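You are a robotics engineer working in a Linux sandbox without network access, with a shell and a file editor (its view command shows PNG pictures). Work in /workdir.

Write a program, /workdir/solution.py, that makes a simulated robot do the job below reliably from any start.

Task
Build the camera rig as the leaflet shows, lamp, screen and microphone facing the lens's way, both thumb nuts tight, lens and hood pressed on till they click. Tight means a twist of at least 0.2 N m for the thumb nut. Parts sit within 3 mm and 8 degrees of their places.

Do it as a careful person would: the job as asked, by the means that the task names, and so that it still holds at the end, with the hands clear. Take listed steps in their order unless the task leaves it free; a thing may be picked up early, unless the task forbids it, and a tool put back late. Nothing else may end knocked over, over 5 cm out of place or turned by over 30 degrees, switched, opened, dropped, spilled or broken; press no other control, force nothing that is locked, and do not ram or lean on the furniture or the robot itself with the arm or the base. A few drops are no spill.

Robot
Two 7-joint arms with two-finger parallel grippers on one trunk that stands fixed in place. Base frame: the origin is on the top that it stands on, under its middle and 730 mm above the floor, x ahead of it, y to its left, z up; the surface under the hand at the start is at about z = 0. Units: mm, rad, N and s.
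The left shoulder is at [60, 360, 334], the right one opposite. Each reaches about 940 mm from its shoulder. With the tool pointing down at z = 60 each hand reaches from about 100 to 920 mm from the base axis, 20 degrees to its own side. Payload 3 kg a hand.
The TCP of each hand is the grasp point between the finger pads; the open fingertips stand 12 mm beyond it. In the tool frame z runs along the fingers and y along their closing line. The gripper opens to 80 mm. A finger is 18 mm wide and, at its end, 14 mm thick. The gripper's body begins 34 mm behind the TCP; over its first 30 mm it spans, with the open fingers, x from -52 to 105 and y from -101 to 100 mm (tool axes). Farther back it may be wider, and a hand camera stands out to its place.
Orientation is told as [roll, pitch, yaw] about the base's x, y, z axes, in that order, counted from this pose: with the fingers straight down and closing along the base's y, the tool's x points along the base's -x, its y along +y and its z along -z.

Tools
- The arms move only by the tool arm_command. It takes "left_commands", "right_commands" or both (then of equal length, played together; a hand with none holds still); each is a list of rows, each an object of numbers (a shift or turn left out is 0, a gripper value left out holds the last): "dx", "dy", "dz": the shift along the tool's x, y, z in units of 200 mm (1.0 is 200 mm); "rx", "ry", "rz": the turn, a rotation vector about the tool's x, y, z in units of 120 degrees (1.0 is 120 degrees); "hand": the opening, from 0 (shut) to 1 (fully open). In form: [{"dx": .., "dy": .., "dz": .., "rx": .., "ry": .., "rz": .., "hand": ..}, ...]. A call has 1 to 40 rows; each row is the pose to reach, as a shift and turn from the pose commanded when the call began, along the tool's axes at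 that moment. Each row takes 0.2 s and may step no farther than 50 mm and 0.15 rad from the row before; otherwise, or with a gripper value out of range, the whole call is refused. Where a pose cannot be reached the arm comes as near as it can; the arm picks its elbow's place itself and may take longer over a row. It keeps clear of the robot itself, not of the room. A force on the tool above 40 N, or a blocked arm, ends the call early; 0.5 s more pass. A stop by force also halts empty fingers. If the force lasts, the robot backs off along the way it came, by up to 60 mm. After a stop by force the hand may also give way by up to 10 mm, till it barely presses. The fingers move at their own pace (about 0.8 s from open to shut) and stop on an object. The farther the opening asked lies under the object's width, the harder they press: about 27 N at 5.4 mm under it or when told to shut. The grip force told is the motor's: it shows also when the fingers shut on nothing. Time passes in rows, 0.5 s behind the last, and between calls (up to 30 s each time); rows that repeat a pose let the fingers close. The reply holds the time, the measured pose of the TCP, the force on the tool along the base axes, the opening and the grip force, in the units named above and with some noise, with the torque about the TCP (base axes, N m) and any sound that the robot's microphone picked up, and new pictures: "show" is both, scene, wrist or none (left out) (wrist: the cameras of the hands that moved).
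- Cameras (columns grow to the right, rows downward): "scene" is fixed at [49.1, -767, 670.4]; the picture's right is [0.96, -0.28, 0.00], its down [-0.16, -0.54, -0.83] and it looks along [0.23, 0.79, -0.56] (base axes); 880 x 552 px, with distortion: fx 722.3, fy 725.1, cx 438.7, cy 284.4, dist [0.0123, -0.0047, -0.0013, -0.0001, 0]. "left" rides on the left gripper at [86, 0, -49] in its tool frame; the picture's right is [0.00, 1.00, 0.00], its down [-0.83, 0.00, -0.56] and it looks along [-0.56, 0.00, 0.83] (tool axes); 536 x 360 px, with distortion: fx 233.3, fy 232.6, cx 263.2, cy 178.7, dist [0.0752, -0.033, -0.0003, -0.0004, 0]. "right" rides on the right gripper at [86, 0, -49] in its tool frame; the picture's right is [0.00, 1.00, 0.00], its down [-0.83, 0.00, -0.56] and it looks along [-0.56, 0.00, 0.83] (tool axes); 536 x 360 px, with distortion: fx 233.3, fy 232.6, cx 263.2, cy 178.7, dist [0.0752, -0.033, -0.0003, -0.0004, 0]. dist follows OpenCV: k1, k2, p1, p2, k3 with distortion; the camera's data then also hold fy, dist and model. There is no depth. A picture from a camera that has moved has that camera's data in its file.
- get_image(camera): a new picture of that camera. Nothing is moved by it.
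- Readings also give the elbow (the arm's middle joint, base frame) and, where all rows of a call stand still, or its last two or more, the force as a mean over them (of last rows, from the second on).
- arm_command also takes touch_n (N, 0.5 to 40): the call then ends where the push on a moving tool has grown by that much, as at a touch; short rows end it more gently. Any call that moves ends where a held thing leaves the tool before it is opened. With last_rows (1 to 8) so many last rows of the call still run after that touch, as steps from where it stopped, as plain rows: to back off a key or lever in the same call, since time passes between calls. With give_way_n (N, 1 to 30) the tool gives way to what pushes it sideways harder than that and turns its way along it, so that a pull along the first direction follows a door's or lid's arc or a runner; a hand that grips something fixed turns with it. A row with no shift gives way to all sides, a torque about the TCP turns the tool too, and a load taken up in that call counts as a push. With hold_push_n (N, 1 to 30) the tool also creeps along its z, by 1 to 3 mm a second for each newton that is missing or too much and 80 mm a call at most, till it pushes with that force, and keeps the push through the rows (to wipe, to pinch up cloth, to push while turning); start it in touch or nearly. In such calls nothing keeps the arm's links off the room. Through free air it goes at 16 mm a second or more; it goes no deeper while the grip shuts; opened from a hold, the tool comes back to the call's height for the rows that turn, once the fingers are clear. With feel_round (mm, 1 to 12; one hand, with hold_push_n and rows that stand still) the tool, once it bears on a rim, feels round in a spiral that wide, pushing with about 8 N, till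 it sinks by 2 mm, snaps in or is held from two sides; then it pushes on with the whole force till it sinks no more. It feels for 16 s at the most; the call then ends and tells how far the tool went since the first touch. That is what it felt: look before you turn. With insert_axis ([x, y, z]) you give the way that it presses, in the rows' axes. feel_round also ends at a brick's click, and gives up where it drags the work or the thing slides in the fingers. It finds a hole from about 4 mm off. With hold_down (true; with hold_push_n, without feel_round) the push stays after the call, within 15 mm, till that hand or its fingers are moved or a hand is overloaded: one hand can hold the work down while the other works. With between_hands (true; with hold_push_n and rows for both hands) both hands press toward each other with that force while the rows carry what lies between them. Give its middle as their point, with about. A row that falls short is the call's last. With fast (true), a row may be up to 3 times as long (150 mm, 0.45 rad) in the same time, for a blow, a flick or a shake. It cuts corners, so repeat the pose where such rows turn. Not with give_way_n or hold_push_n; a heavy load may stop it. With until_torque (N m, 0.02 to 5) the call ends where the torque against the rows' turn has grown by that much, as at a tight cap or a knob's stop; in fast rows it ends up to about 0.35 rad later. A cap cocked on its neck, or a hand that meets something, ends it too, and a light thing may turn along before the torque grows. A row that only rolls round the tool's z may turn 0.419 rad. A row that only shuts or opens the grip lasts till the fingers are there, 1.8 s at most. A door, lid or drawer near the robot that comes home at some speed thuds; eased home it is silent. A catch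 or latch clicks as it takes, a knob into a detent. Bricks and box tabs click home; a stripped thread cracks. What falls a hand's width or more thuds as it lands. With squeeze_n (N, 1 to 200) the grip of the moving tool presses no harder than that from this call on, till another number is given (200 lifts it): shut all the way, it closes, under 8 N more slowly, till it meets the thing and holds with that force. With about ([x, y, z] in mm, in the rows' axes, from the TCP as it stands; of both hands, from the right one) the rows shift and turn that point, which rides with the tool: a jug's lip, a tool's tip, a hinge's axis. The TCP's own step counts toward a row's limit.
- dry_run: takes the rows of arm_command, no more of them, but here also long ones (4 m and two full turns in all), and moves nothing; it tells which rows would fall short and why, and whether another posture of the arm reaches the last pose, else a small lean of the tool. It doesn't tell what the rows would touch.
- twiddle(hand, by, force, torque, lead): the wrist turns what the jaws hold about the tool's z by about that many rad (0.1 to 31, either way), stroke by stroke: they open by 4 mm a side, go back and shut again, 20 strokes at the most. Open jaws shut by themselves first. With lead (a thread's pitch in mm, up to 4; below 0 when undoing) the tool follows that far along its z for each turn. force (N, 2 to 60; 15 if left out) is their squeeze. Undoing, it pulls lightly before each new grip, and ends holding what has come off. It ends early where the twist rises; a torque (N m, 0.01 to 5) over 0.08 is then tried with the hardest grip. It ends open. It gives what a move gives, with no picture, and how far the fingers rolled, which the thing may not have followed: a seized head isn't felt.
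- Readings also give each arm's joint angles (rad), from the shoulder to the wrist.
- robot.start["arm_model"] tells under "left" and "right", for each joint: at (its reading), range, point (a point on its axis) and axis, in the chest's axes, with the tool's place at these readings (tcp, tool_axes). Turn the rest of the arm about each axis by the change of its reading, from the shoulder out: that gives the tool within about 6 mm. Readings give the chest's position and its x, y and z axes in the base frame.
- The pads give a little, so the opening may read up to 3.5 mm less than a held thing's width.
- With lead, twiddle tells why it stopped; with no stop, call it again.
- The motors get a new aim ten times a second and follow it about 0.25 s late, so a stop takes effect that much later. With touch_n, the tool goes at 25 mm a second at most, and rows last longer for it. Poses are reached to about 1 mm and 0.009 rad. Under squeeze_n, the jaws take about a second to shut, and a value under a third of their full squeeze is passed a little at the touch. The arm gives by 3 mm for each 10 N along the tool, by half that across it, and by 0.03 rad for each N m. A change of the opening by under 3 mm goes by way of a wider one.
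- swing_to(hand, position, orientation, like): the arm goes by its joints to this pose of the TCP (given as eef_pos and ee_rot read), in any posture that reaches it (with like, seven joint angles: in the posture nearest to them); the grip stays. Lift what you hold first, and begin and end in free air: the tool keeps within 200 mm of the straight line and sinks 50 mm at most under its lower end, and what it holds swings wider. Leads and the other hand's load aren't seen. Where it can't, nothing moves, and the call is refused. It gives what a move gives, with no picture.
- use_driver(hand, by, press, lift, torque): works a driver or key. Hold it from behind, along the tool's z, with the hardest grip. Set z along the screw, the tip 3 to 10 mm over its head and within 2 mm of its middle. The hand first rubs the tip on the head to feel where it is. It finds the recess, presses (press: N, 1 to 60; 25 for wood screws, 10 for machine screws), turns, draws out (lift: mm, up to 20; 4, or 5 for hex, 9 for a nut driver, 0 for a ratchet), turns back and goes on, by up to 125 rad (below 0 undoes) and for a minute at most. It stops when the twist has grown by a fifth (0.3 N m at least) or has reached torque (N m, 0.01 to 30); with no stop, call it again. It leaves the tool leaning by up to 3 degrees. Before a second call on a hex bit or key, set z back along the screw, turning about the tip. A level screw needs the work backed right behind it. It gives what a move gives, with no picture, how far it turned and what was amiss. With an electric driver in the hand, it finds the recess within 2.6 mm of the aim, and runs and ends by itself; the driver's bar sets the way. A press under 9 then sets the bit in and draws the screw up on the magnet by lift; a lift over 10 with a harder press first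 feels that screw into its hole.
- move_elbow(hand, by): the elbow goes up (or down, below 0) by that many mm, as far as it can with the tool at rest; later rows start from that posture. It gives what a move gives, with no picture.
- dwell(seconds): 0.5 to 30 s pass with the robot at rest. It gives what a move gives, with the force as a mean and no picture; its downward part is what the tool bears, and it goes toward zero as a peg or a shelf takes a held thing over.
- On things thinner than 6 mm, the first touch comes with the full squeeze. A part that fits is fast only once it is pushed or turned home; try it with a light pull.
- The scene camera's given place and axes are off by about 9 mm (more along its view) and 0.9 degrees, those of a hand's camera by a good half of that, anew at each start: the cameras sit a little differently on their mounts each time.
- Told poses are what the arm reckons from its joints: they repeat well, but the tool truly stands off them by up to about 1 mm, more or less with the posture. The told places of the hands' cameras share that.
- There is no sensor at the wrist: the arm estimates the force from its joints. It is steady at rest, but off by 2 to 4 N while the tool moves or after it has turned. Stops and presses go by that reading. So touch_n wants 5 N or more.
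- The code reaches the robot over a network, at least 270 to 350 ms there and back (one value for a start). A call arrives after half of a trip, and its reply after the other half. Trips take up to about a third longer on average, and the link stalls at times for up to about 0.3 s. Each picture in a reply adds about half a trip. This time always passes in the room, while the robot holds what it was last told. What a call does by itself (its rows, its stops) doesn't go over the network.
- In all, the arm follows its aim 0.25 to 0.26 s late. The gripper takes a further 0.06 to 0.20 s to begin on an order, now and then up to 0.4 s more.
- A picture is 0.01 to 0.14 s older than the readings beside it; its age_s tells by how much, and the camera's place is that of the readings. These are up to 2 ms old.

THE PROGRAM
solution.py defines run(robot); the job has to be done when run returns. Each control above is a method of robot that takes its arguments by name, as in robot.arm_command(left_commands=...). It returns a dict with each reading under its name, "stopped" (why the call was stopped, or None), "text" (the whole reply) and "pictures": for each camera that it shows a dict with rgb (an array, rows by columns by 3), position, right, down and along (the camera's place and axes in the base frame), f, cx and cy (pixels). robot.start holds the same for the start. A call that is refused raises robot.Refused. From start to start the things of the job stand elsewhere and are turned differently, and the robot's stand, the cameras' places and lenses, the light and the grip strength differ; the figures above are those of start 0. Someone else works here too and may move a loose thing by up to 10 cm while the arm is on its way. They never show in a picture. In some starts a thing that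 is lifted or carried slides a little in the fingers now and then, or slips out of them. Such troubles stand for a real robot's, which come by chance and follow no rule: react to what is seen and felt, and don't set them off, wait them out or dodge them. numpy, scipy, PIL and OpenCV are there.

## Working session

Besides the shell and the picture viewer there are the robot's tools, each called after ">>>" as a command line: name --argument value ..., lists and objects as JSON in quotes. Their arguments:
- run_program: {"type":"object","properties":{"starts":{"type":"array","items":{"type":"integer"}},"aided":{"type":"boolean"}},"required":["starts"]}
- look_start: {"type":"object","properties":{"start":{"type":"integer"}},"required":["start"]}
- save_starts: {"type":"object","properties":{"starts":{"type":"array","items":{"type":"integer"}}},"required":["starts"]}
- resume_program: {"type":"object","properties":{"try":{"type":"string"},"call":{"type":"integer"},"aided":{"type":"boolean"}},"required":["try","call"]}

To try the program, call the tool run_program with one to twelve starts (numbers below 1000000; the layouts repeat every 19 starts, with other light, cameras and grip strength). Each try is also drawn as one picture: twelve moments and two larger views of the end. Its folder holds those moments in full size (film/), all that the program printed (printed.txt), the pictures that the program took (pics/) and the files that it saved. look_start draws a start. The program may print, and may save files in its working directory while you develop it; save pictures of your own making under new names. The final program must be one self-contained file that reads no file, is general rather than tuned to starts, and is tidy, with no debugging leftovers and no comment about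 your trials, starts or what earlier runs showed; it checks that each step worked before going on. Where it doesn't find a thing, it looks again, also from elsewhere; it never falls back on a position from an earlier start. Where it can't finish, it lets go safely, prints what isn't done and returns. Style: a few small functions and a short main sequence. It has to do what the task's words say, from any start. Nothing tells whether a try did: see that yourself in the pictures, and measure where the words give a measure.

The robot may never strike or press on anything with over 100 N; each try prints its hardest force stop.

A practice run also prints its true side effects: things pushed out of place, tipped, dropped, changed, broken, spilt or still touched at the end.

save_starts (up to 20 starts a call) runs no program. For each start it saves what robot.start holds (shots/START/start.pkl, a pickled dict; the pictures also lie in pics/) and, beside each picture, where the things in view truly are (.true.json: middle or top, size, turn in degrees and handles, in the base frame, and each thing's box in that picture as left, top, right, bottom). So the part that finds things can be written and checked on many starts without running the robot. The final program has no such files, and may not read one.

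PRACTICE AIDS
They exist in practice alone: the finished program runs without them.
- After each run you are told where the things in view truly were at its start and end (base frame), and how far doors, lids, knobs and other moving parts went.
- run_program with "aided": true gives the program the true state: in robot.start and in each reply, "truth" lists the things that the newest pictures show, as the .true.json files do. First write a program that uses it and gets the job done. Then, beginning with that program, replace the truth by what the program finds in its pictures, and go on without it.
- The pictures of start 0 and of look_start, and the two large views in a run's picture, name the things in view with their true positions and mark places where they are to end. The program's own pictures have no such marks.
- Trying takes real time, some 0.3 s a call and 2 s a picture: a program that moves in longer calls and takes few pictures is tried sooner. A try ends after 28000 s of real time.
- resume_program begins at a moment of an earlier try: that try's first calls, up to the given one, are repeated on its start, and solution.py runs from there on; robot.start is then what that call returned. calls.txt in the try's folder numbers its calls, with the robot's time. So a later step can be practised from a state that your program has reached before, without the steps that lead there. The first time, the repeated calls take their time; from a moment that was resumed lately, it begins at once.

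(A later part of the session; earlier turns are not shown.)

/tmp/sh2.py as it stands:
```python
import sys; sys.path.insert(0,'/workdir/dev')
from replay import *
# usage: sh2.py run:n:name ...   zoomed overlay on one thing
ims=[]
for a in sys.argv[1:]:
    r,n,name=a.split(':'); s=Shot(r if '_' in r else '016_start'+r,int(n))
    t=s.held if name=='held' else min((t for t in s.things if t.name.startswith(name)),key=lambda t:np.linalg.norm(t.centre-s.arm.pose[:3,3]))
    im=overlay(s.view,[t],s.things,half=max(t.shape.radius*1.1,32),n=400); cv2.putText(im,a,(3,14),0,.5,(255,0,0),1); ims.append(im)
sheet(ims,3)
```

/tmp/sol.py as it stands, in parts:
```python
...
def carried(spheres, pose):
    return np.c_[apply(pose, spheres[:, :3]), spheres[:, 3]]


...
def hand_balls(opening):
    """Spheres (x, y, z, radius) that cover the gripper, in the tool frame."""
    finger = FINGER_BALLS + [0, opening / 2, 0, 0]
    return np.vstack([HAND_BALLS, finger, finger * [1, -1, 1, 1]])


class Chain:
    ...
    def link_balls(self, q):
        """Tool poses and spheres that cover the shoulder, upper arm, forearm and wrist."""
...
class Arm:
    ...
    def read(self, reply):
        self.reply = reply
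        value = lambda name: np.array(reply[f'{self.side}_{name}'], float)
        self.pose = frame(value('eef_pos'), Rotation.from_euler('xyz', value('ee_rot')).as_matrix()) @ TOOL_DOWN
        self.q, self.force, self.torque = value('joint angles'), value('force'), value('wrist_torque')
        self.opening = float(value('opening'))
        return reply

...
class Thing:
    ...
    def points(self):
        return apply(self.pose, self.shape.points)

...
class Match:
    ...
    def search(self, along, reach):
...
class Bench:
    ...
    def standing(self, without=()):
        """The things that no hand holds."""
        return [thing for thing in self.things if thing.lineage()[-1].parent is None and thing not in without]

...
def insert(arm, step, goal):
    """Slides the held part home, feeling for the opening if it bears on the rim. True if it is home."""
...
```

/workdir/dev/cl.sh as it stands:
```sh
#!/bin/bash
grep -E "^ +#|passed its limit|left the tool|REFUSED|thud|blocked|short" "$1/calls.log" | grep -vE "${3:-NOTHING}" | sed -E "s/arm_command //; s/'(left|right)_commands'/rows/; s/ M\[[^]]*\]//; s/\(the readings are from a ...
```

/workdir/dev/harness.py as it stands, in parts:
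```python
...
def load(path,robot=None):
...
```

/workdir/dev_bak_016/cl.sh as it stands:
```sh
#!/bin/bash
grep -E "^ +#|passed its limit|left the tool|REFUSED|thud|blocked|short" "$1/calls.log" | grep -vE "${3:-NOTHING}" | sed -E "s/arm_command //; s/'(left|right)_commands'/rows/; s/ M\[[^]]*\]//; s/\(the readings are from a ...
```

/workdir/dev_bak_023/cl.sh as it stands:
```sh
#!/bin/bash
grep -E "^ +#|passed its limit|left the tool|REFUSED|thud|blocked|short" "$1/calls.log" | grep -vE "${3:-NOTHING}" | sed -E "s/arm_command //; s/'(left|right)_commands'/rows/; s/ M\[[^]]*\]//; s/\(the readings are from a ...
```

```bash
cd /workdir; python3 - <<'EOF'
import re
for s,ns in (('43',(360,373,375)),('38',(504,508))):
    t=open(f'runs/025_start{s}/texts.log').read()
    for n in ns:
        m=re.search(rf'--- {n}\n(.*?)(?=\n--- )',t,re.S).group(1); print(s,n,'\n'.join(l for l in m.split('\n') if not l.startswith(('left','chest')))[:900])
for s,a,b in (('43',278,312),('38',425,450)):
    t=open(f'runs/025_start{s}/texts.log').read(); L={l.split()[0]:l for l in open(f'runs/025_start{s}/calls.log') if l[0]!=' '}
    for n in range(a,b):
        m=re.search(rf'--- {n}\n(.*?)(?=\n--- )',t,re.S)
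        if m and 'right' in L[str(n)][:60]:
            j=re.search(r'right_joint angles: (.*)',m.group(1)).group(1); r=re.search(r'right_ee_rot: (.*)',m.group(1)).group(1)
            print(s,re.sub(r" +"," ",re.sub(r"arm_command |'right_commands'| F\[[^]]*\]","",L[str(n)]))[:150].strip(),r,j[-16:])
EOF
```

```text
43 360 clock: 784.9
right_eef_pos: [457.8, -81.2, 129.4]
right_ee_rot: [-0.004, 0.012, -2.264]
right_force: [0.7, -0.5, 0.3]
right_wrist_torque: [0.06, 0.1, -0.04]
right_opening: 25.6
right_gripper_force: 34.9
right_joint angles: [2.035, 1.004, -1.414, 2.349, 1.248, 1.077, 2.073]
right_elbow: [11.0, -78.9, 493.0]
right hand out of reach, approached as far as the arm can: row 1 (row 1: the arm would meet the robot's body; short by 0.0 mm and 0.192 rad)
right joints allow a turn about the tool's z of: [0.0, -6.283]
43 373 clock: 800.3
right_eef_pos: [457.7, -81.2, 129.1]
right_ee_rot: [0.0, 0.01, -2.263]
right_force: [0.2, 0.0, 0.3]
right_wrist_torque: [-0.04, -0.03, 0.0]
right_opening: 25.6
right_gripper_force: 35.5
right_joint angles: [2.039, 1.021, -1.419, 2.347, 1.258, 1.089, 2.072]
right_elbow: [7.9, -76.9, 489.0]
right hand out of reach, approached as far as the arm can: row 1 (row 1: the arm would meet the robot's body; short by 3.0 mm and 0.07 rad)
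right joints allow a turn about the tool's z of: [0.0, -6.283]
43 375 clock: 802.6
right_eef_pos: [457.7, -81.2, 129.1]
right_ee_rot: [0.0, 0.01, -2.263]
right_force: [-0.3, 0.6, 0.5]
right_wrist_torque: [-0.09, -0.11, 0.0]
right_opening: 33.6
right_gripper_force: 0.2
right_joint angles: [2.039, 1.021, -1.419, 2.347, 1.258, 1.089, 2.072]
right_elbow: [7.9, -76.9, 489.0]
right hand out of reach, approached as far as the arm can: row 1 (row 1: the arm would meet the robot's body; short by 19.0 mm and 0.0 rad)
right joints allow a turn about the tool's z of: [0.0, -6.283]
38 504 clock: 1150.7
right_eef_pos: [477.9, 130.8, 129.6]
right_ee_rot: [-0.002, -0.029, -1.84]
right_force: [-2.5, -0.1, 1.1]
right_wrist_torque: [-0.04, 0.0, 0.16]
right_opening: 25.4
right_gripper_force: 38.4
right_joint angles: [1.874, 1.237, -1.332, 1.73, 1.241, 1.311, 2.073]
right_elbow: [46.0, -44.9, 418.8]
right hand out of reach, approached as far as the arm can: row 1 (row 1: joint 7 at its end (1 is at the shoulder); short by 0.0 mm and 0.192 rad)
right joints allow a turn about the tool's z of: [0.0, -6.283]
38 508 clock: 1156.1
right_eef_pos: [476.4, 131.4, 129.8]
right_ee_rot: [-0.002, -0.04, -1.834]
right_force: [-5.9, 1.8, 0.1]
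right_wrist_torque: [-0.17, -0.49, -0.35]
right_opening: 25.4
right_gripper_force: 37.7
right_joint angles: [1.876, 1.248, -1.339, 1.723, 1.241, 1.325, 2.073]
right_elbow: [45.0, -43.9, 416.2]
right hand out of reach, approached as far as the arm can: row 2 (row 2: joint 7 at its end (1 is at the shoulder); short by 1.0 mm and 0.105 rad)
right joints allow a turn about the tool's z of: [0.0, -6.283]
43 283 t575 {: 1} -> [458.8 -79.4 149.9] M[ 0.1 0. -0.14] o25.6 g35.1 [-0.002, 0.004, 2.599] 9, 0.562, -1.97]
43 284 t576 {: 3, 'touch_n': 9} -> [458.1 -80.2 139.2] M[-0.24 -0.05 0.09] o25.6 g35.1 [0.0, -0.005, 2.598] , 0.543, -1.981]
43 286 t578 {: 1, 'touch_n': 9} -> [458.1 -80.2 139.4] M[0. 0.03 0.01] o25.6 g35.3 [0.0, -0.005, 2.598] , 0.543, -1.981]
43 287 t580 {: 13, 'touch_n': 6} -> [457.6 -80.5 136.9] M[-0.07 0.11 0.03] o25.6 g35.4 stopped in row 4 (right hand): the force on the tool changed by as [0.0, -0.005, 2.598] , 0.534, -1.981]
43 288 t634 twiddle {'hand': 'right', 'by': 16, 'lead': 1.25, 'torque': 0.3} -> [458.2 -81.2 133.8] M[-0.27 0.29 -0.44] o40.6 g0.1 {'fingers rolled': 16. [0.014, 0.01, -0.841] 9, 0.506, 1.435]
43 289 t635 {: 1} -> [457.4 -80.5 132.7] M[-0.24 0.21 -0.43] o40.6 g0.0 [0.014, 0.01, -0.841] 9, 0.503, 1.436]
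43 290 t698 twiddle {'hand': 'right', 'by': 16, 'lead': 1.25, 'torque': 0.3} -> [458.3 -81.4 129.4] M[ 0.02 0.48 -0.4 ] o40.6 g0.0 {'fingers rolled': 16. [0.012, 0.009, -1.136] 5, 0.496, 1.747]
43 291 t700 {: 1} -> [457.4 -81. 129.2] M[-0.12 0.54 -0.45] o40.6 g0.0 [0.012, 0.009, -1.136] 5, 0.494, 1.751]
43 292 t703 {: 3} -> [458.5 -82. 128.6] M[-0.35 0.28 -0.54] o40.6 g0.0 [-0.003, 0.012, -2.266] 51, 1.079, 2.07]
43 293 t705 {: 1} -> [457.8 -80.6 128.6] M[-0.35 0.23 -0.48] o40.6 g0.0 [-0.003, 0.012, -2.266] 1, 1.079, 2.075]
43 294 t706 {: 1} -> [457.9 -81. 129.5] M[-0.22 0.29 -0.57] o25.6 g35.2 [-0.003, 0.012, -2.266] 5, 1.079, 2.075]
43 295 t708 {: 12, 'until_torque': 0.25} -> [457.9 -81. 129.5] M[ 0.05 -0.02 -0.04] o25.6 g34.8 [-0.003, 0.012, -2.266] 5, 1.079, 2.075]
43 296 t709 {: 1} -> [457.6 -80.7 129.3] M[-0.08 0.01 -0.14] o39.7 g0.0 [-0.002, 0.012, -2.263] 5, 1.079, 2.075]
43 297 t710 {: 4} -> [457.6 -80.7 129.3] M[-0.13 0. -0.11] o39.7 g0.1 [-0.002, 0.012, -2.266] 5, 1.079, 2.075]
43 298 t711 {: 1} -> [457.6 -80.7 129.3] M[-0.15 0.01 -0.13] o39.7 g0.0 [-0.002, 0.012, -2.266] 5, 1.079, 2.075]
43 299 t713 {: 1} -> [457.8 -81. 129.3] M[-0.17 0.06 -0.05] o25.6 g34.6 [-0.002, 0.012, -2.263] 5, 1.079, 2.075]
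43 300 t714 {: 12, 'until_torque': 0.25} -> [457.8 -81. 129.3] M[-0.1 -0.12 0.03] o25.6 g35.3 [0.0, 0.01, -2.265] 8, 1.079, 2.077]
43 301 t715 {: 1} -> [457.9 -81. 129.3] M[ 0.05 -0.07 -0.01] o38.7 g0.1 [-0.007, 0.009, -2.264] 6, 1.084, 2.075]
43 302 t716 {: 4} -> [457.9 -81. 129.3] M[ 0.1 -0.07 -0.01] o38.7 g0.1 [-0.007, 0.009, -2.264] 6, 1.084, 2.075]
43 303 t717 {: 1} -> [457.9 -81. 129.3] M[ 0.06 -0.07 -0.01] o38.7 g0.1 [-0.007, 0.009, -2.264] 6, 1.084, 2.075]
43 304 t718 {: 1} -> [457.9 -81. 129.2] M[-0.01 -0.13 -0.01] o25.6 g35.3 [-0.007, 0.009, -2.264] 6, 1.084, 2.073]
43 305 t719 {: 12, 'until_torque': 0.25} -> [457.9 -81. 129.2] M[-0.08 -0.08 0. ] o25.6 g34.5 [-0.007, 0.009, -2.264] 6, 1.084, 2.075]
43 306 t721 {: 1} -> [457.9 -81. 129.2] M[ 0.06 -0.03 -0.05] o39.7 g0.1 [-0.007, 0.009, -2.264] 6, 1.084, 2.075]
43 307 t722 {: 4} -> [457.9 -81. 129.2] M[ 0.07 -0.02 -0.06] o39.7 g0.1 [-0.007, 0.009, -2.264] 6, 1.084, 2.075]
43 308 t723 {: 1} -> [457.9 -81. 129.2] M[ 0.06 0.02 -0.06] o39.7 g0.1 [-0.007, 0.009, -2.264] 6, 1.084, 2.075]
43 309 t724 {: 1} -> [457.8 -81. 129.2] M[ 0.17 0.08 -0.05] o25.6 g35.2 [-0.007, 0.009, -2.264] 6, 1.084, 2.075]
43 310 t725 {: 12, 'until_torque': 0.25} -> [457.9 -81. 129.2] M[0. 0.08 0.01] o25.6 g35.2 [-0.009, 0.009, -2.264] 6, 1.084, 2.073]
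43 311 t726 {: 1} -> [457.8 -81. 129.1] M[ 0.1 0.04 -0.02] o38.7 g0.0 [-0.004, 0.01, -2.264] 8, 1.079, 2.073]
38 425 t1052 {: 1} -> [478.1 130.6 129.4] M[0.34 0.22 0. ] o41.2 g0.0 [-0.011, 0.031, 0.904] 7, 0.799, 0.009]
38 426 t1054 {: 2} -> [477.9 130.9 129.4] M[ 0.1 -0.07 -0.18] o41.2 g0.0 [0.005, 0.033, 1.501] , 0.805, -0.531]
38 427 t1055 {: 1} -> [477.8 130.8 129.6] M[ 0.26 0.07 -0.15] o41.2 g0.0 [-0.002, 0.033, 1.297] , 0.801, -0.344]
38 428 t1056 {: 1} -> [478.3 130.7 129.7] M[ 0.31 0.09 -0.1 ] o26.2 g38.1 [-0.002, 0.033, 1.299] , 0.801, -0.346]
38 429 t1060 {: 12, 'until_torque': 0.25} -> [478.7 129.5 129.4] M[ 0.58 -0.06 -0.2 ] o26.2 g37.5 [-0.024, -0.023, -1.103] 6, 0.805, 1.861]
38 430 t1061 {: 1} -> [477.7 130.8 130.1] M[ 0.73 0.1 -0.37] o39.1 g0.0 [-0.024, -0.023, -1.103] 6, 0.808, 1.862]
38 431 t1064 {: 4} -> [477.2 131.3 129.5] M[ 0.62 0.1 -0.26] o39.1 g0.1 [-0.002, -0.03, -1.836] 3, 1.311, 2.068]
38 432 t1064 {: 1} -> [477.3 131. 129.3] M[ 0.76 0.09 -0.28] o39.1 g0.0 [-0.002, -0.03, -1.836] 3, 1.311, 2.068]
38 433 t1066 {: 1} -> [477.8 130.8 130.3] M[ 0.7 0.23 -0.17] o25.6 g37.9 [0.0, -0.03, -1.836] 41, 1.311, 2.07]
38 434 t1067 {: 12, 'until_torque': 0.25} -> [477.8 130.7 130.3] M[-0.03 -0.2 -0.07] o25.6 g37.9 [0.004, -0.028, -1.836] 43, 1.307, 2.07]
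38 435 t1068 {: 1} -> [477.4 130.8 130. ] M[-0.14 -0.22 -0.02] o39.6 g0.0 [0.004, -0.028, -1.836] 43, 1.307, 2.07]
38 436 t1069 {: 4} -> [477.4 130.8 130. ] M[-0.19 -0.18 -0.01] o39.6 g0.1 [0.004, -0.028, -1.836] 43, 1.307, 2.07]
38 437 t1070 {: 1} -> [477.4 130.8 130. ] M[-0.19 -0.19 -0.05] o39.6 g0.0 [0.004, -0.028, -1.836] 43, 1.306, 2.07]
38 438 t1072 {: 1} -> [477.8 130.7 130. ] M[-0.19 -0.1 0.08] o25.6 g37.5 [0.005, -0.028, -1.836] 43, 1.306, 2.07]
38 439 t1073 {: 12, 'until_torque': 0.25} -> [477.8 130.7 130.1] M[ 0.26 -0.08 -0.26] o25.6 g37.7 [0.004, -0.028, -1.836] 43, 1.306, 2.07]
38 440 t1074 {: 1} -> [477.9 130.6 130. ] M[ 0.19 -0.07 -0.06] o39.6 g0.1 [-0.005, -0.028, -1.836] 3, 1.312, 2.068]
38 441 t1076 {: 4} -> [477.9 130.7 130.1] M[ 0.26 -0.06 -0.06] o39.6 g0.0 [-0.005, -0.028, -1.836] 3, 1.312, 2.068]
38 442 t1077 {: 1} -> [477.9 130.7 130. ] M[ 0.24 -0.03 -0.11] o39.6 g0.0 [-0.005, -0.028, -1.836] 3, 1.312, 2.068]
38 443 t1078 {: 1} -> [477.8 130.7 130. ] M[ 0.32 -0.03 -0.16] o25.4 g37.9 [-0.005, -0.028, -1.836] 3, 1.312, 2.068]
38 444 t1079 {: 12, 'until_torque': 0.25} -> [477.8 130.7 130. ] M[-0.04 -0.17 0.09] o25.4 g37.9 [-0.004, -0.028, -1.838] 3, 1.311, 2.068]
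38 445 t1081 {: 1} -> [477.8 130.7 130. ] M[-0.14 0.06 0.09] o38.5 g0.0 [-0.004, -0.028, -1.838] 3, 1.311, 2.068]
38 446 t1082 {: 4} -> [477.8 130.7 130. ] M[-0.1 0.03 0.1 ] o38.5 g0.1 [-0.004, -0.028, -1.838] 3, 1.311, 2.068]
38 447 t1083 {: 1} -> [477.8 130.7 130. ] M[-0.17 0.06 0.12] o38.5 g0.0 [-0.004, -0.028, -1.838] 3, 1.311, 2.068]
38 448 t1084 {: 1} -> [477.8 130.7 130. ] M[-0.21 -0.03 0.15] o25.4 g38.3 [-0.004, -0.028, -1.838] 43, 1.311, 2.07]
38 449 t1085 {: 12, 'until_torque': 0.25} -> [477.8 130.7 130. ] M[ 0.09 0.06 -0.25] o25.4 g38.1 [-0.004, -0.028, -1.838] 43, 1.311, 2.07]
```

```bash
cd /workdir; for s in 23 25 26 27 31 38 43; do echo "$s: $(grep -c 'on rod' runs/025_start$s/calls.log) rods; $(grep 'tight after' runs/025_start$s/calls.log | tr -d '\n' | tr -s ' '); short: $(grep -c 'out of reach' runs/025_start$s/texts.log); snaps $(grep -c "'heard': 'snap" runs/025_start$s/calls.log)"; done
cat > /tmp/hit.py <<'EOF'
import sys; sys.path.insert(0,'/workdir/dev')
from harness import *
from m_main import *
import re,glob,json
run,side,n0,n1=sys.argv[1],sys.argv[2],int(sys.argv[3]),int(sys.argv[4]); d=f'/workdir/runs/{run}/'
ck=max(f for f in glob.glob(d+'ck_*.pkl') if int(f.split('ck_')[1][:4])<=n1); b=load(ck); print(ck)
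arm=b.arms[side=='right']; t=open(d+'texts.log').read()
for n in range(n0,n1+1):
    m=re.search(rf'--- {n}\n(.*?)(?=\n--- |\Z)',t,re.S)
    if not m: continue
    q=np.array(json.loads(re.search(side+r'_joint angles: (.*)',m.group(1)).group(1)))
    T,L=arm.chain.link_balls(q[None]); H=carried(hand_balls(40),T[0]); S=np.vstack([L[0],H]); res=[]
    for name,P in [(x.name,x.points()) for x in b.standing()]+[('mast',MAST),('stands',b.stands)]:
        g=cKDTree(P).query(S[:,:3])[0]-S[:,3]; res.append((round(g.min()),name,int(g.argmin())))
    print(n,q,T[0,:3,3].round(),'z',T[0,:3,2],sorted(res)[:3])
EOF
python3 /tmp/hit.py 025_start38 right 510 516; sed -n 672,682p runs/025_start38/calls.log | cut -c1-170
```

```text
23: 2 rods;  # tight after 3 # tight after 3; short: 0; snaps 2
25: 2 rods;  # tight after 2; short: 46; snaps 2
26: 2 rods;  # tight after 2 # tight after 4; short: 0; snaps 2
27: 2 rods;  # tight after 6; short: 46; snaps 2
31: 2 rods;  # tight after 3; short: 45; snaps 2
38: 2 rods;  # tight after 3; short: 46; snaps 2
43: 2 rods;  # tight after 3; short: 49; snaps 2
/workdir/runs/025_start38/ck_0511_10.pkl
510 [ 1.9   1.27 -1.48  1.7   1.25  1.46  2.07] [478. 132. 186.] z [-0.01 -0.04 -1.  ] [(-32, 'mast', 8), (47, 'thumb nut', 154), (50, 'baseplate', 151)]
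512 [ 1.9   1.27 -1.48  1.7   1.25  1.46  2.07] [477. 133. 186.] z [-0.01 -0.04 -1.  ] [(-32, 'mast', 8), (48, 'thumb nut', 154), (50, 'baseplate', 151)]
513 [ 1.59  0.95 -1.27  1.82  1.07  1.48  1.71] [532. -10. 171.] z [-0.29  0.08 -0.95] [(-2, 'leaflet', 59), (46, 'thumb nut', 151), (56, 'bridge bar', 163)]
514 [ 1.59  0.95 -1.27  1.82  1.07  1.48  1.71] [533. -10. 172.] z [-0.29  0.08 -0.95] [(-2, 'leaflet', 59), (48, 'thumb nut', 151), (58, 'bridge bar', 163)]
515 [ 1.62  0.82 -1.33  1.78  0.94  1.53  1.78] [532. -10. 241.] z [-0.28  0.08 -0.96] [(33, 'leaflet', 59), (63, 'mast', 8), (113, 'thumb nut', 148)]
516 [-0.24 -0.89 -0.01  2.44 -0.01  1.58 -0.25] [ 330. -431.  480.] z [ 0.01  0.   -1.  ] [(174, 'mast', 8), (243, 'windscreen', 2), (313, 'microphone', 2)]
      # ##### set aside shock mount 0
      # ===== pick shock mount left w24 tilt -0 cost 1.0
514 t1186 arm_command {'left_commands': 1} -> [329.9 430.2 479.5] F[ 2.6 -1.  -0.1] M[ 0.08 -0.09 -0.05] o38.5 g0.1  {'stops so far': '1, the hardest at 40 N'}
515 t1187 swing_to {'hand': 'right', 'position': [532.02, -10.08, 240.77]} -> [531.7  -9.9 241.6] F[-1.6  1.4 -1. ] M[-0.41 -0.28 -0.11] o34.6 g0.0  {'stops so far': '1, 
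516 t1191 swing_to {'hand': 'right', 'position': [330.0, -430.0, 480.0]} -> [ 329.7 -430.2  480.1] F[0.3 4.5 1.6] M[-0.73 -0.24 -0.05] o34.6 g0.0  {'stops so far': '1, th
517 t1193 swing_to {'hand': 'left', 'position': [429.23, 230.62, 308.18]} -> [429.1 231.1 308.2] F[-1.4  0.8  0.2] M[-0.17 -0.12 -0.06] o38.5 g0.0  {'stops so far': '1, t
518 t1195 swing_to {'hand': 'left', 'position': [286.28, 25.39, 142.0]} -> [286.4  25.6 142.3] F[-3.9  3.4 -1.7] M[-0.59 -0.13  0.14] o38.5 g0.1  {'stops so far': '1, the
519 t1197 swing_to {'hand': 'left', 'position': [286.28, 25.39, 72.0]} -> [286.4  26.1  71.6] F[-5.5  2.3  0.1] M[-0.41 -0.34  0.1 ] o38.5 g0.1  {'stops so far': '1, the 
520 t1198 arm_command {'left_commands': 1} -> [286.4  25.9  72.1] F[-5.4  1.   0.2] M[-0.24 -0.37  0.09] o38.5 g0.0  {'stops so far': '1, the hardest at 40 N'}
521 get_image {'camera': 'left'}
      # close-up shock mount [0.86] [ 0.64  0.77 -0.64]
```

```bash
cd /workdir; dev/cl.sh runs/025_start26 170 | tail -42
```

```text
close-up lamp [1.17] [0.29 -0.71 1.27]
opening 21.80 22
!!!!! the lamp is not where it was
look again lamp 1.26 [412.32 -222.71 0 ]
===== pick lamp left w22 tilt 12 cost 0.7
close-up lamp [1.08] [-0.59 -0.93 -0.06]
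opening 21.80 22
445 t1119 {rows: 5} -> [413.7 -224.1 126.1] F[-0.2 -0.5 -0.4] o0.0 g18.4 row 5 : the held thing left the tool{stopped in row 5 (left hand): the held thing left the tool; 
!!!!! the lamp is not where it was
look again lamp 1.26 [413.66 -222.72 0 ]
===== pick lamp left w22 tilt 12 cost 0.7
close-up lamp [1.13] [-0.29 -0.62 0.1 ]
opening 21.80 22
grip 1 [0.9, 0.81] [0.38 0.81 0.88]
rig [0.64 0 0.88 0 0 0.55 0 0.8 0.76 0.88 0 0 0.87 0.88 0.63] base [0.3 0.3 0 0 0 -0.2] mount [-0.2 -0.1 0.2 0 0 0 ] [0 0 -0.2 0.1 -0.2 0 ]
rig [0.63 0 0.81 0 0 0.47 0 0.77 0.75 0.86 0 0 0.87 0.88 0.63] base [-0.6 0.2 0 0 0 0.1] mount [-0.3 -0.1 -0.1 0 0 0 ] [-0.1 0 0 0.2 0.2 0 ]
off [0.4 0.7 -0.4 0.1 0 -0.1]
push 7 [-0.3 -0.5 6.4 0.1 0 -0.1] 
push 3 [-0.1 -0.3 3.6 0.1 0 -0.1] 
push -9 [0.4 -0.3 0.8 -0.1 0.2 -0.1] TOUCH 
rig [0.67 0 0.86 0 0 0.71 0.7 0.78 0.7 0.92 0.78 0 0 0.87 0.88] base [0 -0.2 0.1 0 0 0.2] mount [0 0 0.1 0 0.1 0 ]
seated lamp 1.01 0.77 0.69 [-0.1 -0.4 -0.4 -0.4 0.1 0.3]
rig [0.67 0 0.86 0 0 0.71 0.7 0.78 0.7 0.92 0.78 0 0 0.87 0.88] base [0 0 0.1 0 0 0 ] mount [0 0 0.1 0 0.1 0 ]
===== pick microphone left w19 tilt 12 cost 0.9
close-up microphone [1.09] [-0.27 0.83 -0.02]
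opening 18.00 19
grip 1 [0.88, 0.85] [0.11 -0.19 0.64]
rig [0.68 0 0.78 0.7 0.57 0.75 0.79 0.8 0.5 0 0.59 0 0 0.86 0.88 0.73] base [0.2 0.9 0.3 0 -0.1 0 ] mount [-0.5 -0.2 0.3 -0.1 0.1 0.1] [-0.1 0 0.1 0 -0.5 -0.1]
rig [0.75 0 0.83 0.69 0.56 0.73 0.75 0.79 0.48 0 0.57 0 0 0.86 0.83 0.75] base [0 0.1 0.1 0 -0.1 0 ] mount [-0.5 -0.1 0.2 0 0.1 0.1] [0 0 -0.1 0 -0.1 0 ]
off [0.1 0.3 -0.2 0.2 0.3 0.1]
push 7 [0.1 0.3 10.7 0.2 0.2 0.1] TOUCH 
felt [-4.3 -0.2 -6.9 -8.2 -0.2 -1.4] row 2 : it sank and bears again, or is held from two sides
push -9 [-4.2 -0.1 -7.1 -8.2 -0.2 -1.4] 
499 t1231 {rows: 4} -> [440.7 -59.3 205.3] F[0.7 1.1 0 ] o26.1 g0.1 {heard: thud}
rig [0.64 0 0.88 0 0 0.81 0.77 0.83 0.71 0 0.67 0 0 0.89 0.25 0.89] base [-0.5 0.2 0.1 0 0 0.1] mount [0 0 0.2 0 0 0 ]
seated microphone 0.38 0.30 0.28 [0.7 0.5 -0.2 0 0.1 1.1]
rig [0.62 0 0.85 0.75 0.61 0.84 0.82 0.79 0.57 0.64 0.62 0.01 0.21 0.82 0.23 0.86] base [1 -0.8 -0.3 0 0 0.2] mount [-1 -0.4 0.5 0 0.2 -0.2]
seated microphone 0.33 0.29 0.28 [0.5 -0.1 -0.7 -0.5 0 1.2]
!!!!! the microphone is not where it was
look again microphone 0.54 [351.03 -144.71 0 ]
look again microphone 0.65 [395.88 -452.13 0 ]
look again microphone 0.66 [396.23 -459.51 0 ]
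```

```bash
cd /workdir; cat > dev/raw.sh <<'EOF'
#!/bin/bash
# raw.sh RUN from to [width]
awk -v a=$2 -v b=$3 '/^[0-9]/{n=$1} n>=a && n<=b' /workdir/runs/$1/calls.log | sed -E "s/arm_command //; s/'(left|right)_commands'/rows/; s/\(the readings are from after the stop\)//; s/; the commanded pose [^{]*//; s/the force on the tool changed by as much as was asked/TOUCH/; s/stopped in //; s/\((left|right) hand\)//; s/\{'stops so far[^}]*\}//; s/ +/ /g; s/\[ /[/g; s/'//g" | cut -c1-${4:-170}
EOF
chmod +x dev/raw.sh; dev/raw.sh 025_start26 421 445 | grep -v -E "get_image|swing_to"; dev/raw.sh 025_start26 493 499; python3 /tmp/sh2.py 025_start26:494:held 025_start26:500:shock 025_start26:492:held
```

```text
423 t1072 {rows: 1} -> [416.6 -234.8 100. ] F[0. 1.1 0.5] M[-0.12 0.19 -0.04] o35.7 g0.1 
 # close-up lamp [1.17] [0.29 -0.71 1.27]
425 t1076 {rows: 12, touch_n: 9} -> [414.3 -223.5 45.4] F[-1. -0.8 0.3] M[0.06 -0.2 0.1 ] o35.7 g0.1 
426 t1078 {rows: 1} -> [414.1 -223.5 45.2] F[-1.3 -0.7 0.9] M[0.04 -0.22 0.06] o21.8 g22.7 
 # opening 21.80 22
427 t1079 {rows: 3} -> [414.2 -223.2 69.4] F[0.3 -1. -0.5] M[0.09 0.23 0.02] o1.4 g0.0 
 # !!!!! the lamp is not where it was
428 t1080 {rows: 1} -> [414.1 -223.2 69.3] F[0.1 -1. -0.3] M[0.14 0.19 0.01] o36.0 g0.1 
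 # look again lamp 1.26 [412.32 -222.71 0. ]
 # ===== pick lamp left w22 tilt 12 cost 0.7
437 t1102 {rows: 1} -> [329.9 430.2 479.5] F[1.6 1.2 1.4] M[-0.3 0.35 -0.14] o36.0 g0.1 
441 t1111 {rows: 1} -> [415. -234.4 99.7] F[0.1 0.1 0.7] M[0.04 0.15 0.12] o36.0 g0.0 
 # close-up lamp [1.08] [-0.59 -0.93 -0.06]
443 t1115 {rows: 12, touch_n: 9} -> [413.6 -224.1 45. ] F[-0.1 -0.3 0.5] M[0.03 -0.01 -0.04] o36.0 g0.1 
444 t1117 {rows: 1} -> [413.5 -223.9 44.8] F[-0.4 -0.3 0.8] M[0.01 0.01 -0.08] o21.8 g22.5 
 # opening 21.80 22
445 t1119 {rows: 5} -> [413.7 -224.1 126.1] F[-0.2 -0.5 -0.4] M[-0.11 -0.21 -0.11] o0.0 g18.4 row 5 : the held thing left the tool{stopped in row 5 (left hand): the held 
 # !!!!! the lamp is not where it was
493 get_image {camera: left}
 # rig [0.75 0. 0.83 0.69 0.56 0.73 0.75 0.79 0.48 0. 0.57 0. 0. 0.86 0.83 0.75] base [0. 0.1 0.1 -0. -0.1 -0. ] mount [-0.5 -0.1 0.2 -0. 0.1 0.1] [-0. 0. -0.1 0. -0.1 -0
 # off [0.1 0.3 -0.2 0.2 0.3 0.1]
494 t1214 {rows: 1, touch_n: 9} -> [439.5 -74.8 178.9] F[0.3 0.2 -0.6] M[-0.02 0.01 -0.04] o18.0 g23.3 
495 t1217 {rows: 9, touch_n: 6} -> [439.5 -74.7 173.7] F[-0.3 -0.2 0.8] M[0.04 -0.09 0.05] o18.0 g23.0 row 9 : TOUCH{stopped in row 9 (left hand): "the force on the tool 
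 # push 7 [0.1 0.3 10.7 0.2 0.2 0.1] TOUCH 
496 t1227 {rows: 2, hold_push_n: 10, feel_round: 3, insert_axis: [-0.22, -0.0, 0.97]} -> [436.8 -70.2 152.6] F[-1.2 -1.4 -0.3] M[-0.02 -0.05 0.03] o18.3 g23.3 row 2 : it 
 # felt [-4.3 -0.2 -6.9 -8.2 -0.2 -1.4] row 2 : it sank and bears again, or is held from two sides
497 t1228 {rows: 3, touch_n: 12} -> [436.9 -70.1 152.4] F[-0.2 -0.1 2.8] M[-0.06 0.06 -0.05] o18.3 g23.1 
 # push -9 [-4.2 -0.1 -7.1 -8.2 -0.2 -1.4] 
498 t1230 {rows: 1} -> [437.2 -70.1 150.3] F[0.2 0.5 0.7] M[0.02 -0.05 0.11] o26.1 g0.1 
499 t1231 {rows: 4} -> [440.7 -59.3 205.3] F[0.7 1.1 0. ] M[0.12 -0.04 -0.1 ] o26.1 g0.1 {heard: thud}Traceback (most recent call last):
  File "/tmp/sh2.py", line 6, in <module>
    r,n,name=a.split(':'); s=Shot(r if '_' in r else '016_start'+r,int(n))
                             ~~~~^^^^^^^^^^^^^^^^^^^^^^^^^^^^^^^^^^^^^^^^^
  File "/workdir/dev/replay.py", line 6, in __init__
    d=pickle.load(open(f'/workdir/runs/{run}/views/{n:04d}.pkl','rb')); s.d=d; s.n=n
                  ~~~~^^^^^^^^^^^^^^^^^^^^^^^^^^^^^^^^^^^^^^^^^^^^^^^
FileNotFoundError: [Errno 2] No such file or directory: '/workdir/runs/025_start26/views/0494.pkl'
```

View /workdir/v/a.png

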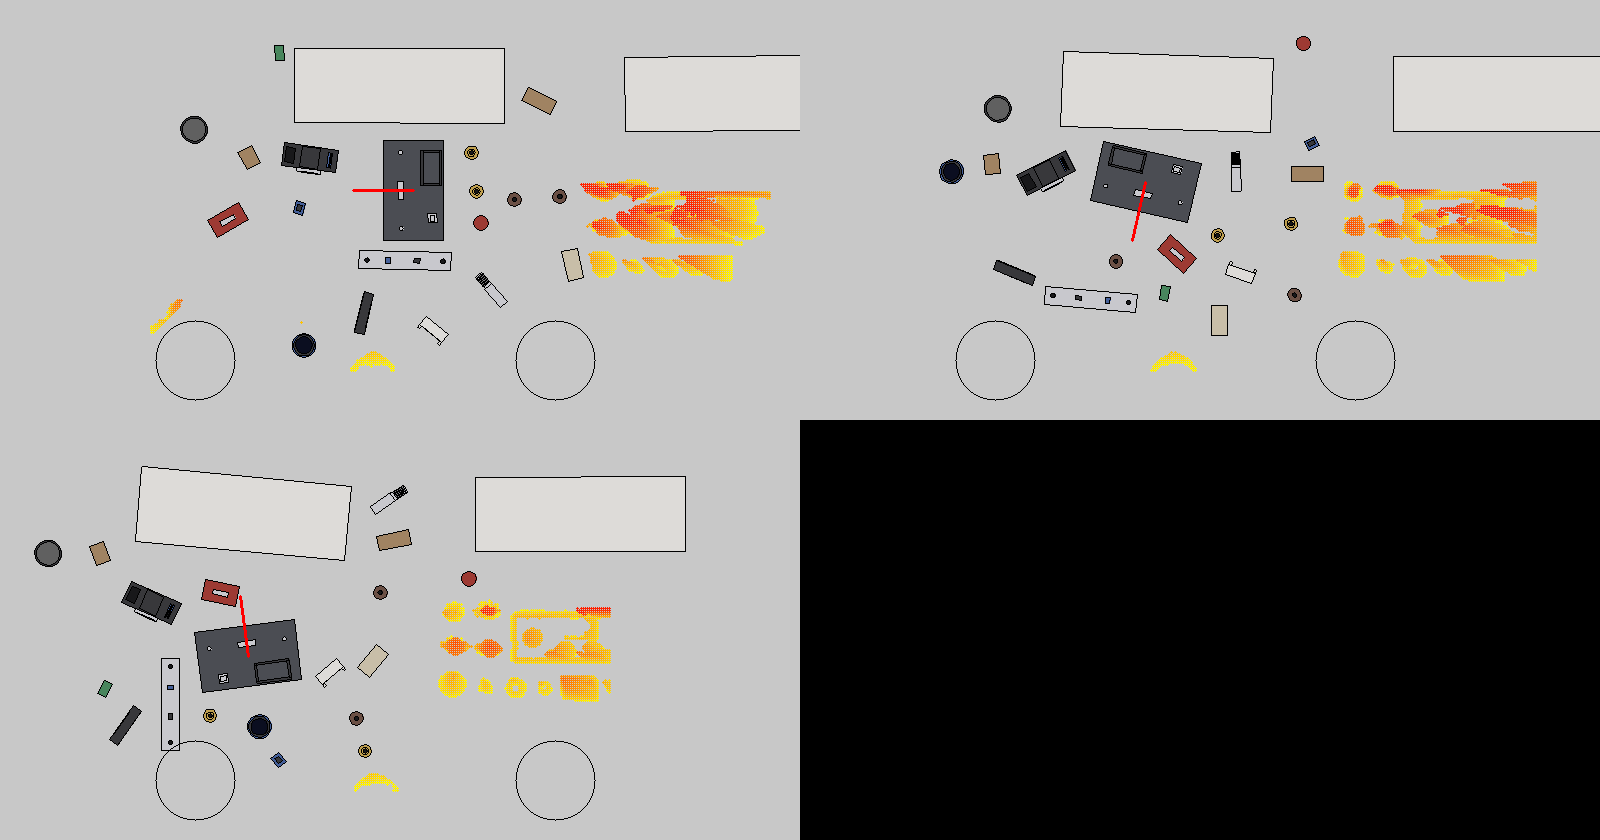

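```bash
cd /workdir; dev/raw.sh 025_start26 484 492 | grep -v rig; python3 /tmp/sh2.py 025_start26:493:held 025_start26:500:shock 025_start26:493:shock; python3 - <<'EOF'
import re
t=open('/workdir/runs/025_start26/texts.log').read()
for n in (495,496):
    m=re.search(rf'--- {n}\n(.*?)(?=\n--- )',t,re.S).group(1); print(n,'\n'.join(l for l in m.split('\n') if not l.startswith(('right','chest','left_e','left_j')))[:1100])
EOF
grep -h -A2 "push [0-9]* .*TOUCH" runs/025_*/calls.log runs/020_*/calls.log | grep -E "push|felt" | cut -c1-120 | tr -s ' ' | grep -B1 felt | grep -v '^--' | paste - - | sed 's/stopped in row 2//; s/# //g' | cut -c1-170 | head -40
```

```text
484 t1198 {rows: 3} -> [311.5 -247.2 60.1] F[-0.2 -0.7 -1.5] M[0.11 0.09 0.01] o18.0 g23.3 
485 t1200 swing_to {hand: left, position: [352.46, -230.48, 149.98]} -> [352.2 -230.6 149.6] F[1.7 -0.6 -0.7] M[0.08 0.29 -0.27] o18.0 g22.9 
486 t1203 swing_to {hand: left, position: [379.45, -205.56, 242.08]} -> [379.6 -205.9 241.6] F[3.6 1.7 0.8] M[-0.24 0.66 -0.23] o18.0 g23.0 
487 t1205 swing_to {hand: left, position: [396.53, -170.41, 323.1]} -> [396.8 -170.9 323.2] F[4.9 3.6 0.4] M[-0.51 0.94 -0.39] o18.0 g23.3 
488 t1207 swing_to {hand: left, position: [407.21, -128.69, 385.98]} -> [407.4 -128.5 386.1] F[4.4 3.8 -1.5] M[-0.41 0.94 -0.48] o18.0 g23.2 
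489 t1208 swing_to {hand: left, position: [439.1, -75.51, 194.94]} -> [439. -75.5 195. ] F[3.8 4.4 -0.6] M[-0.55 0.88 -0.42] o18.0 g23.3 
490 get_image {camera: left}
 # grip 1 [0.88, 0.85] [0.11 -0.19 0.64]
491 t1210 {rows: 1} -> [439.3 -75.8 188.7] F[3.8 4.5 -0.1] M[-0.4 0.95 -0.39] o18.0 g23.0 
492 t1212 {rows: 3, touch_n: 9} -> [439.5 -74.7 178.8] F[0.4 0.1 -0.7] M[-0.12 0.08 -0.04] o18.0 g23.0 
495 clock: 1216.7
left_force: [-0.3, -0.2, 0.8]
left_wrist_torque: [0.04, -0.09, 0.05]
left_opening: 18.0
left_gripper_force: 23.0
left joints allow a turn about the tool's z of: [5.411, -0.698]
stopped in row 9 (left hand): the force on the tool changed by as much as was asked; the commanded pose now lies on the row's line, as far along as the tool got
496 clock: 1226.6
left_force: [-1.2, -1.4, -0.3]
left_mean force: [-0.56, 1.05, 7.85]
left_wrist_torque: [-0.02, -0.05, 0.03]
left_opening: 18.3
left_gripper_force: 23.3
left joints allow a turn about the tool's z of: [6.283, -0.873]
the left tool went since the first touch: [-3.2, 4.3, -20.2]
stopped in row 2 (left hand): it sank and bears again, or is held from two sides; the commanded pose is now the measured one
693 t1597 arm_command {'left_commands': 2, 'hold_push_n': 10, 'feel_round': 3, 'insert_axis': [0.0, 0.0, 1.0]} -> [379.6	 felt [-1. 2.5 -0.9 0. 0.5 -0.1]  (left hand): it
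170 t335 arm_command {'left_commands': 2, 'hold_push_n': 10, 'feel_round': 3, 'insert_axis': [-0.41, 0.0, 0.91]} -> [384	 felt [ 2.1 -0.1 1.1 0.1 0.3 0. ]  (left hand): i
569 t1309 arm_command {'left_commands': 2, 'hold_push_n': 10, 'feel_round': 3, 'insert_axis': [-0.43, -0.0, 0.9]} -> [41	 felt [-0.3 4.1 -3.5 -0.4 0.2 -0.5]  (left hand):
394 t1013 arm_command {'left_commands': 2, 'hold_push_n': 10, 'feel_round': 3, 'insert_axis': [-0.74, 0.01, 0.67]} -> [ 	 felt [ 1.3 -0.6 -0.8 -0.4 0.3 -0.1]  (left hand)
415 t1055 arm_command {'left_commands': 2, 'hold_push_n': 10, 'feel_round': 3, 'insert_axis': [-0.21, 0.01, 0.98]} -> [4	 felt [ 0.4 -0.6 0.2 0.1 0.3 -0.3]  (left hand): 
496 t1227 arm_command {'left_commands': 2, 'hold_push_n': 10, 'feel_round': 3, 'insert_axis': [-0.22, -0.0, 0.97]} -> [4	 felt [-4.3 -0.2 -6.9 -8.2 -0.2 -1.4]  (left hand
522 t1184 arm_command {'left_commands': 2, 'hold_push_n': 10, 'feel_round': 3, 'insert_axis': [-0.21, -0.0, 0.98]} -> [3	 felt [ 0.1 0.2 -0.7 -0.2 -0.1 0. ]  (left hand):
548 t1237 arm_command {'right_commands': 2, 'hold_push_n': 10, 'feel_round': 3, 'insert_axis': [-0.01, 0.0, 1.0]} -> [34	 felt [ 1. -2.1 -0.4 0.7 0.1 -0.1]  (right hand):
181 t351 arm_command {'left_commands': 2, 'hold_push_n': 10, 'feel_round': 3, 'insert_axis': [-0.4, 0.0, 0.91]} -> [382.	 felt [ 0.6 -0.9 1. -0.6 0.7 0. ]  (left hand): i
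575 t1281 arm_command {'left_commands': 2, 'hold_push_n': 10, 'feel_round': 3, 'insert_axis': [-0.0, -0.0, 1.0]} -> [385	 felt [ 0.4 2.7 -1.5 0.3 0.4 0.2]  (left hand): i
716 t1587 arm_command {'right_commands': 2, 'hold_push_n': 10, 'feel_round': 3, 'insert_axis': [0.03, -0.0, 1.0]} -> [30	 felt [-3.7 2.3 1.7 -1.5 1.4 -0.7]  (right hand):
788 t1737 arm_command {'right_commands': 2, 'hold_push_n': 10, 'feel_round': 3, 'insert_axis': [-0.41, 0.0, 0.91]} -> [2	 felt [ 0.9 0.5 0.4 -0.8 -1. -0.2]  (right hand):
93 t200 arm_command {'left_commands': 2, 'hold_push_n': 10, 'feel_round': 3, 'insert_axis': [-0.22, -0.0, 0.98]} -> [407	 felt [ 1.1 0.4 -0.7 0.3 -0.4 -0.9] None 
144 t309 arm_command {'left_commands': 2, 'hold_push_n': 10, 'feel_round': 3, 'insert_axis': [-0.16, 0.0, 0.99]} -> [486	 felt [ 0.4 -2.9 19.6 0.1 0.2 0.9] None 
154 t338 arm_command {'left_commands': 2, 'hold_push_n': 10, 'feel_round': 3, 'insert_axis': [-0.16, 0.0, 0.99]} -> [483	 felt [ 0.9 1.1 18.9 -0.3 0.4 0.8] None 
166 t374 arm_command {'left_commands': 2, 'hold_push_n': 10, 'feel_round': 3, 'insert_axis': [-0.15, 0.0, 0.99]} -> [464	 felt [ 1.5 -0.1 17.2 0.1 0. 1.6] None 
177 t405 arm_command {'left_commands': 2, 'hold_push_n': 10, 'feel_round': 3, 'insert_axis': [-0.16, -0.0, 0.99]} -> [46	 felt [ 2.5 -0.1 16.9 0.1 -0.3 0.2] None 
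186 t435 arm_command {'left_commands': 2, 'hold_push_n': 10, 'feel_round': 3, 'insert_axis': [-0.16, 0.0, 0.99]} -> [467	 felt [ 1.9 2.4 16.7 -0.5 -0.1 0.1] None 
215 t484 arm_command {'left_commands': 2, 'hold_push_n': 10, 'feel_round': 3, 'insert_axis': [-0.59, -0.0, 0.81]} -> [47	 felt [ 0.8 1.9 0.8 -0.1 0. 0.1]  (left hand): it
339 t738 arm_command {'right_commands': 2, 'hold_push_n': 10, 'feel_round': 3, 'insert_axis': [-0.22, 0.0, 0.98]} -> [47	 felt [-0. -0.2 7.4 0.4 0.1 0.2]  (right hand): i
154 t285 arm_command {'left_commands': 2, 'hold_push_n': 10, 'feel_round': 3, 'insert_axis': [-0.59, 0.0, 0.81]} -> [ 39	 felt [ 1.3 -0.2 0.5 0.1 0.5 0.2]  (left hand): i
115 t234 arm_command {'left_commands': 2, 'hold_push_n': 10, 'feel_round': 3, 'insert_axis': [-0.02, 0.0, 1.0]} -> [445.	 felt [-1.8 -0.9 4.8 -0. 0.1 0.6]  (left hand): i
123 t247 arm_command {'left_commands': 2, 'hold_push_n': 10, 'feel_round': 3, 'insert_axis': [-0.04, 0.0, 1.0]} -> [445.	 felt [-1.8 0.2 5.3 -0.1 -0.4 -0.1]  (left hand):
131 t275 arm_command {'left_commands': 2, 'hold_push_n': 10, 'feel_round': 3, 'insert_axis': [-0.03, -0.0, 1.0]} -> [445	 felt [-1.6 -0.1 5.1 -0.1 -0.5 1. ] None 
228 t461 arm_command {'left_commands': 2, 'hold_push_n': 10, 'feel_round': 3, 'insert_axis': [-0.39, 0.0, 0.92]} -> [383	 felt [ 0.2 -2.4 0.2 -0.2 0.6 -0.1]  (left hand):
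109 t228 arm_command {'left_commands': 2, 'hold_push_n': 10, 'feel_round': 3, 'insert_axis': [0.01, 0.0, 1.0]} -> [461.5	 felt [-0.9 -1.6 0.2 0.4 -0.1 -0.1] None 
152 t319 arm_command {'right_commands': 2, 'hold_push_n': 10, 'feel_round': 3, 'insert_axis': [0.04, 0.0, 1.0]} -> [405.	 felt [-0.2 -4.4 1.1 -0.6 -0.2 1. ]  (right hand)
189 t365 arm_command {'right_commands': 2, 'hold_push_n': 10, 'feel_round': 3, 'insert_axis': [-0.18, -0.0, 0.98]} -> [3	 felt [-0.7 -3.3 0.9 -0.4 0.9 0.2]  (right hand):
254 t471 arm_command {'left_commands': 2, 'hold_push_n': 10, 'feel_round': 3, 'insert_axis': [0.2, 0.02, 0.98]} -> [331.	 felt [-0.3 0.8 -0.6 -0.1 0.5 -0.8]  (left hand):
```

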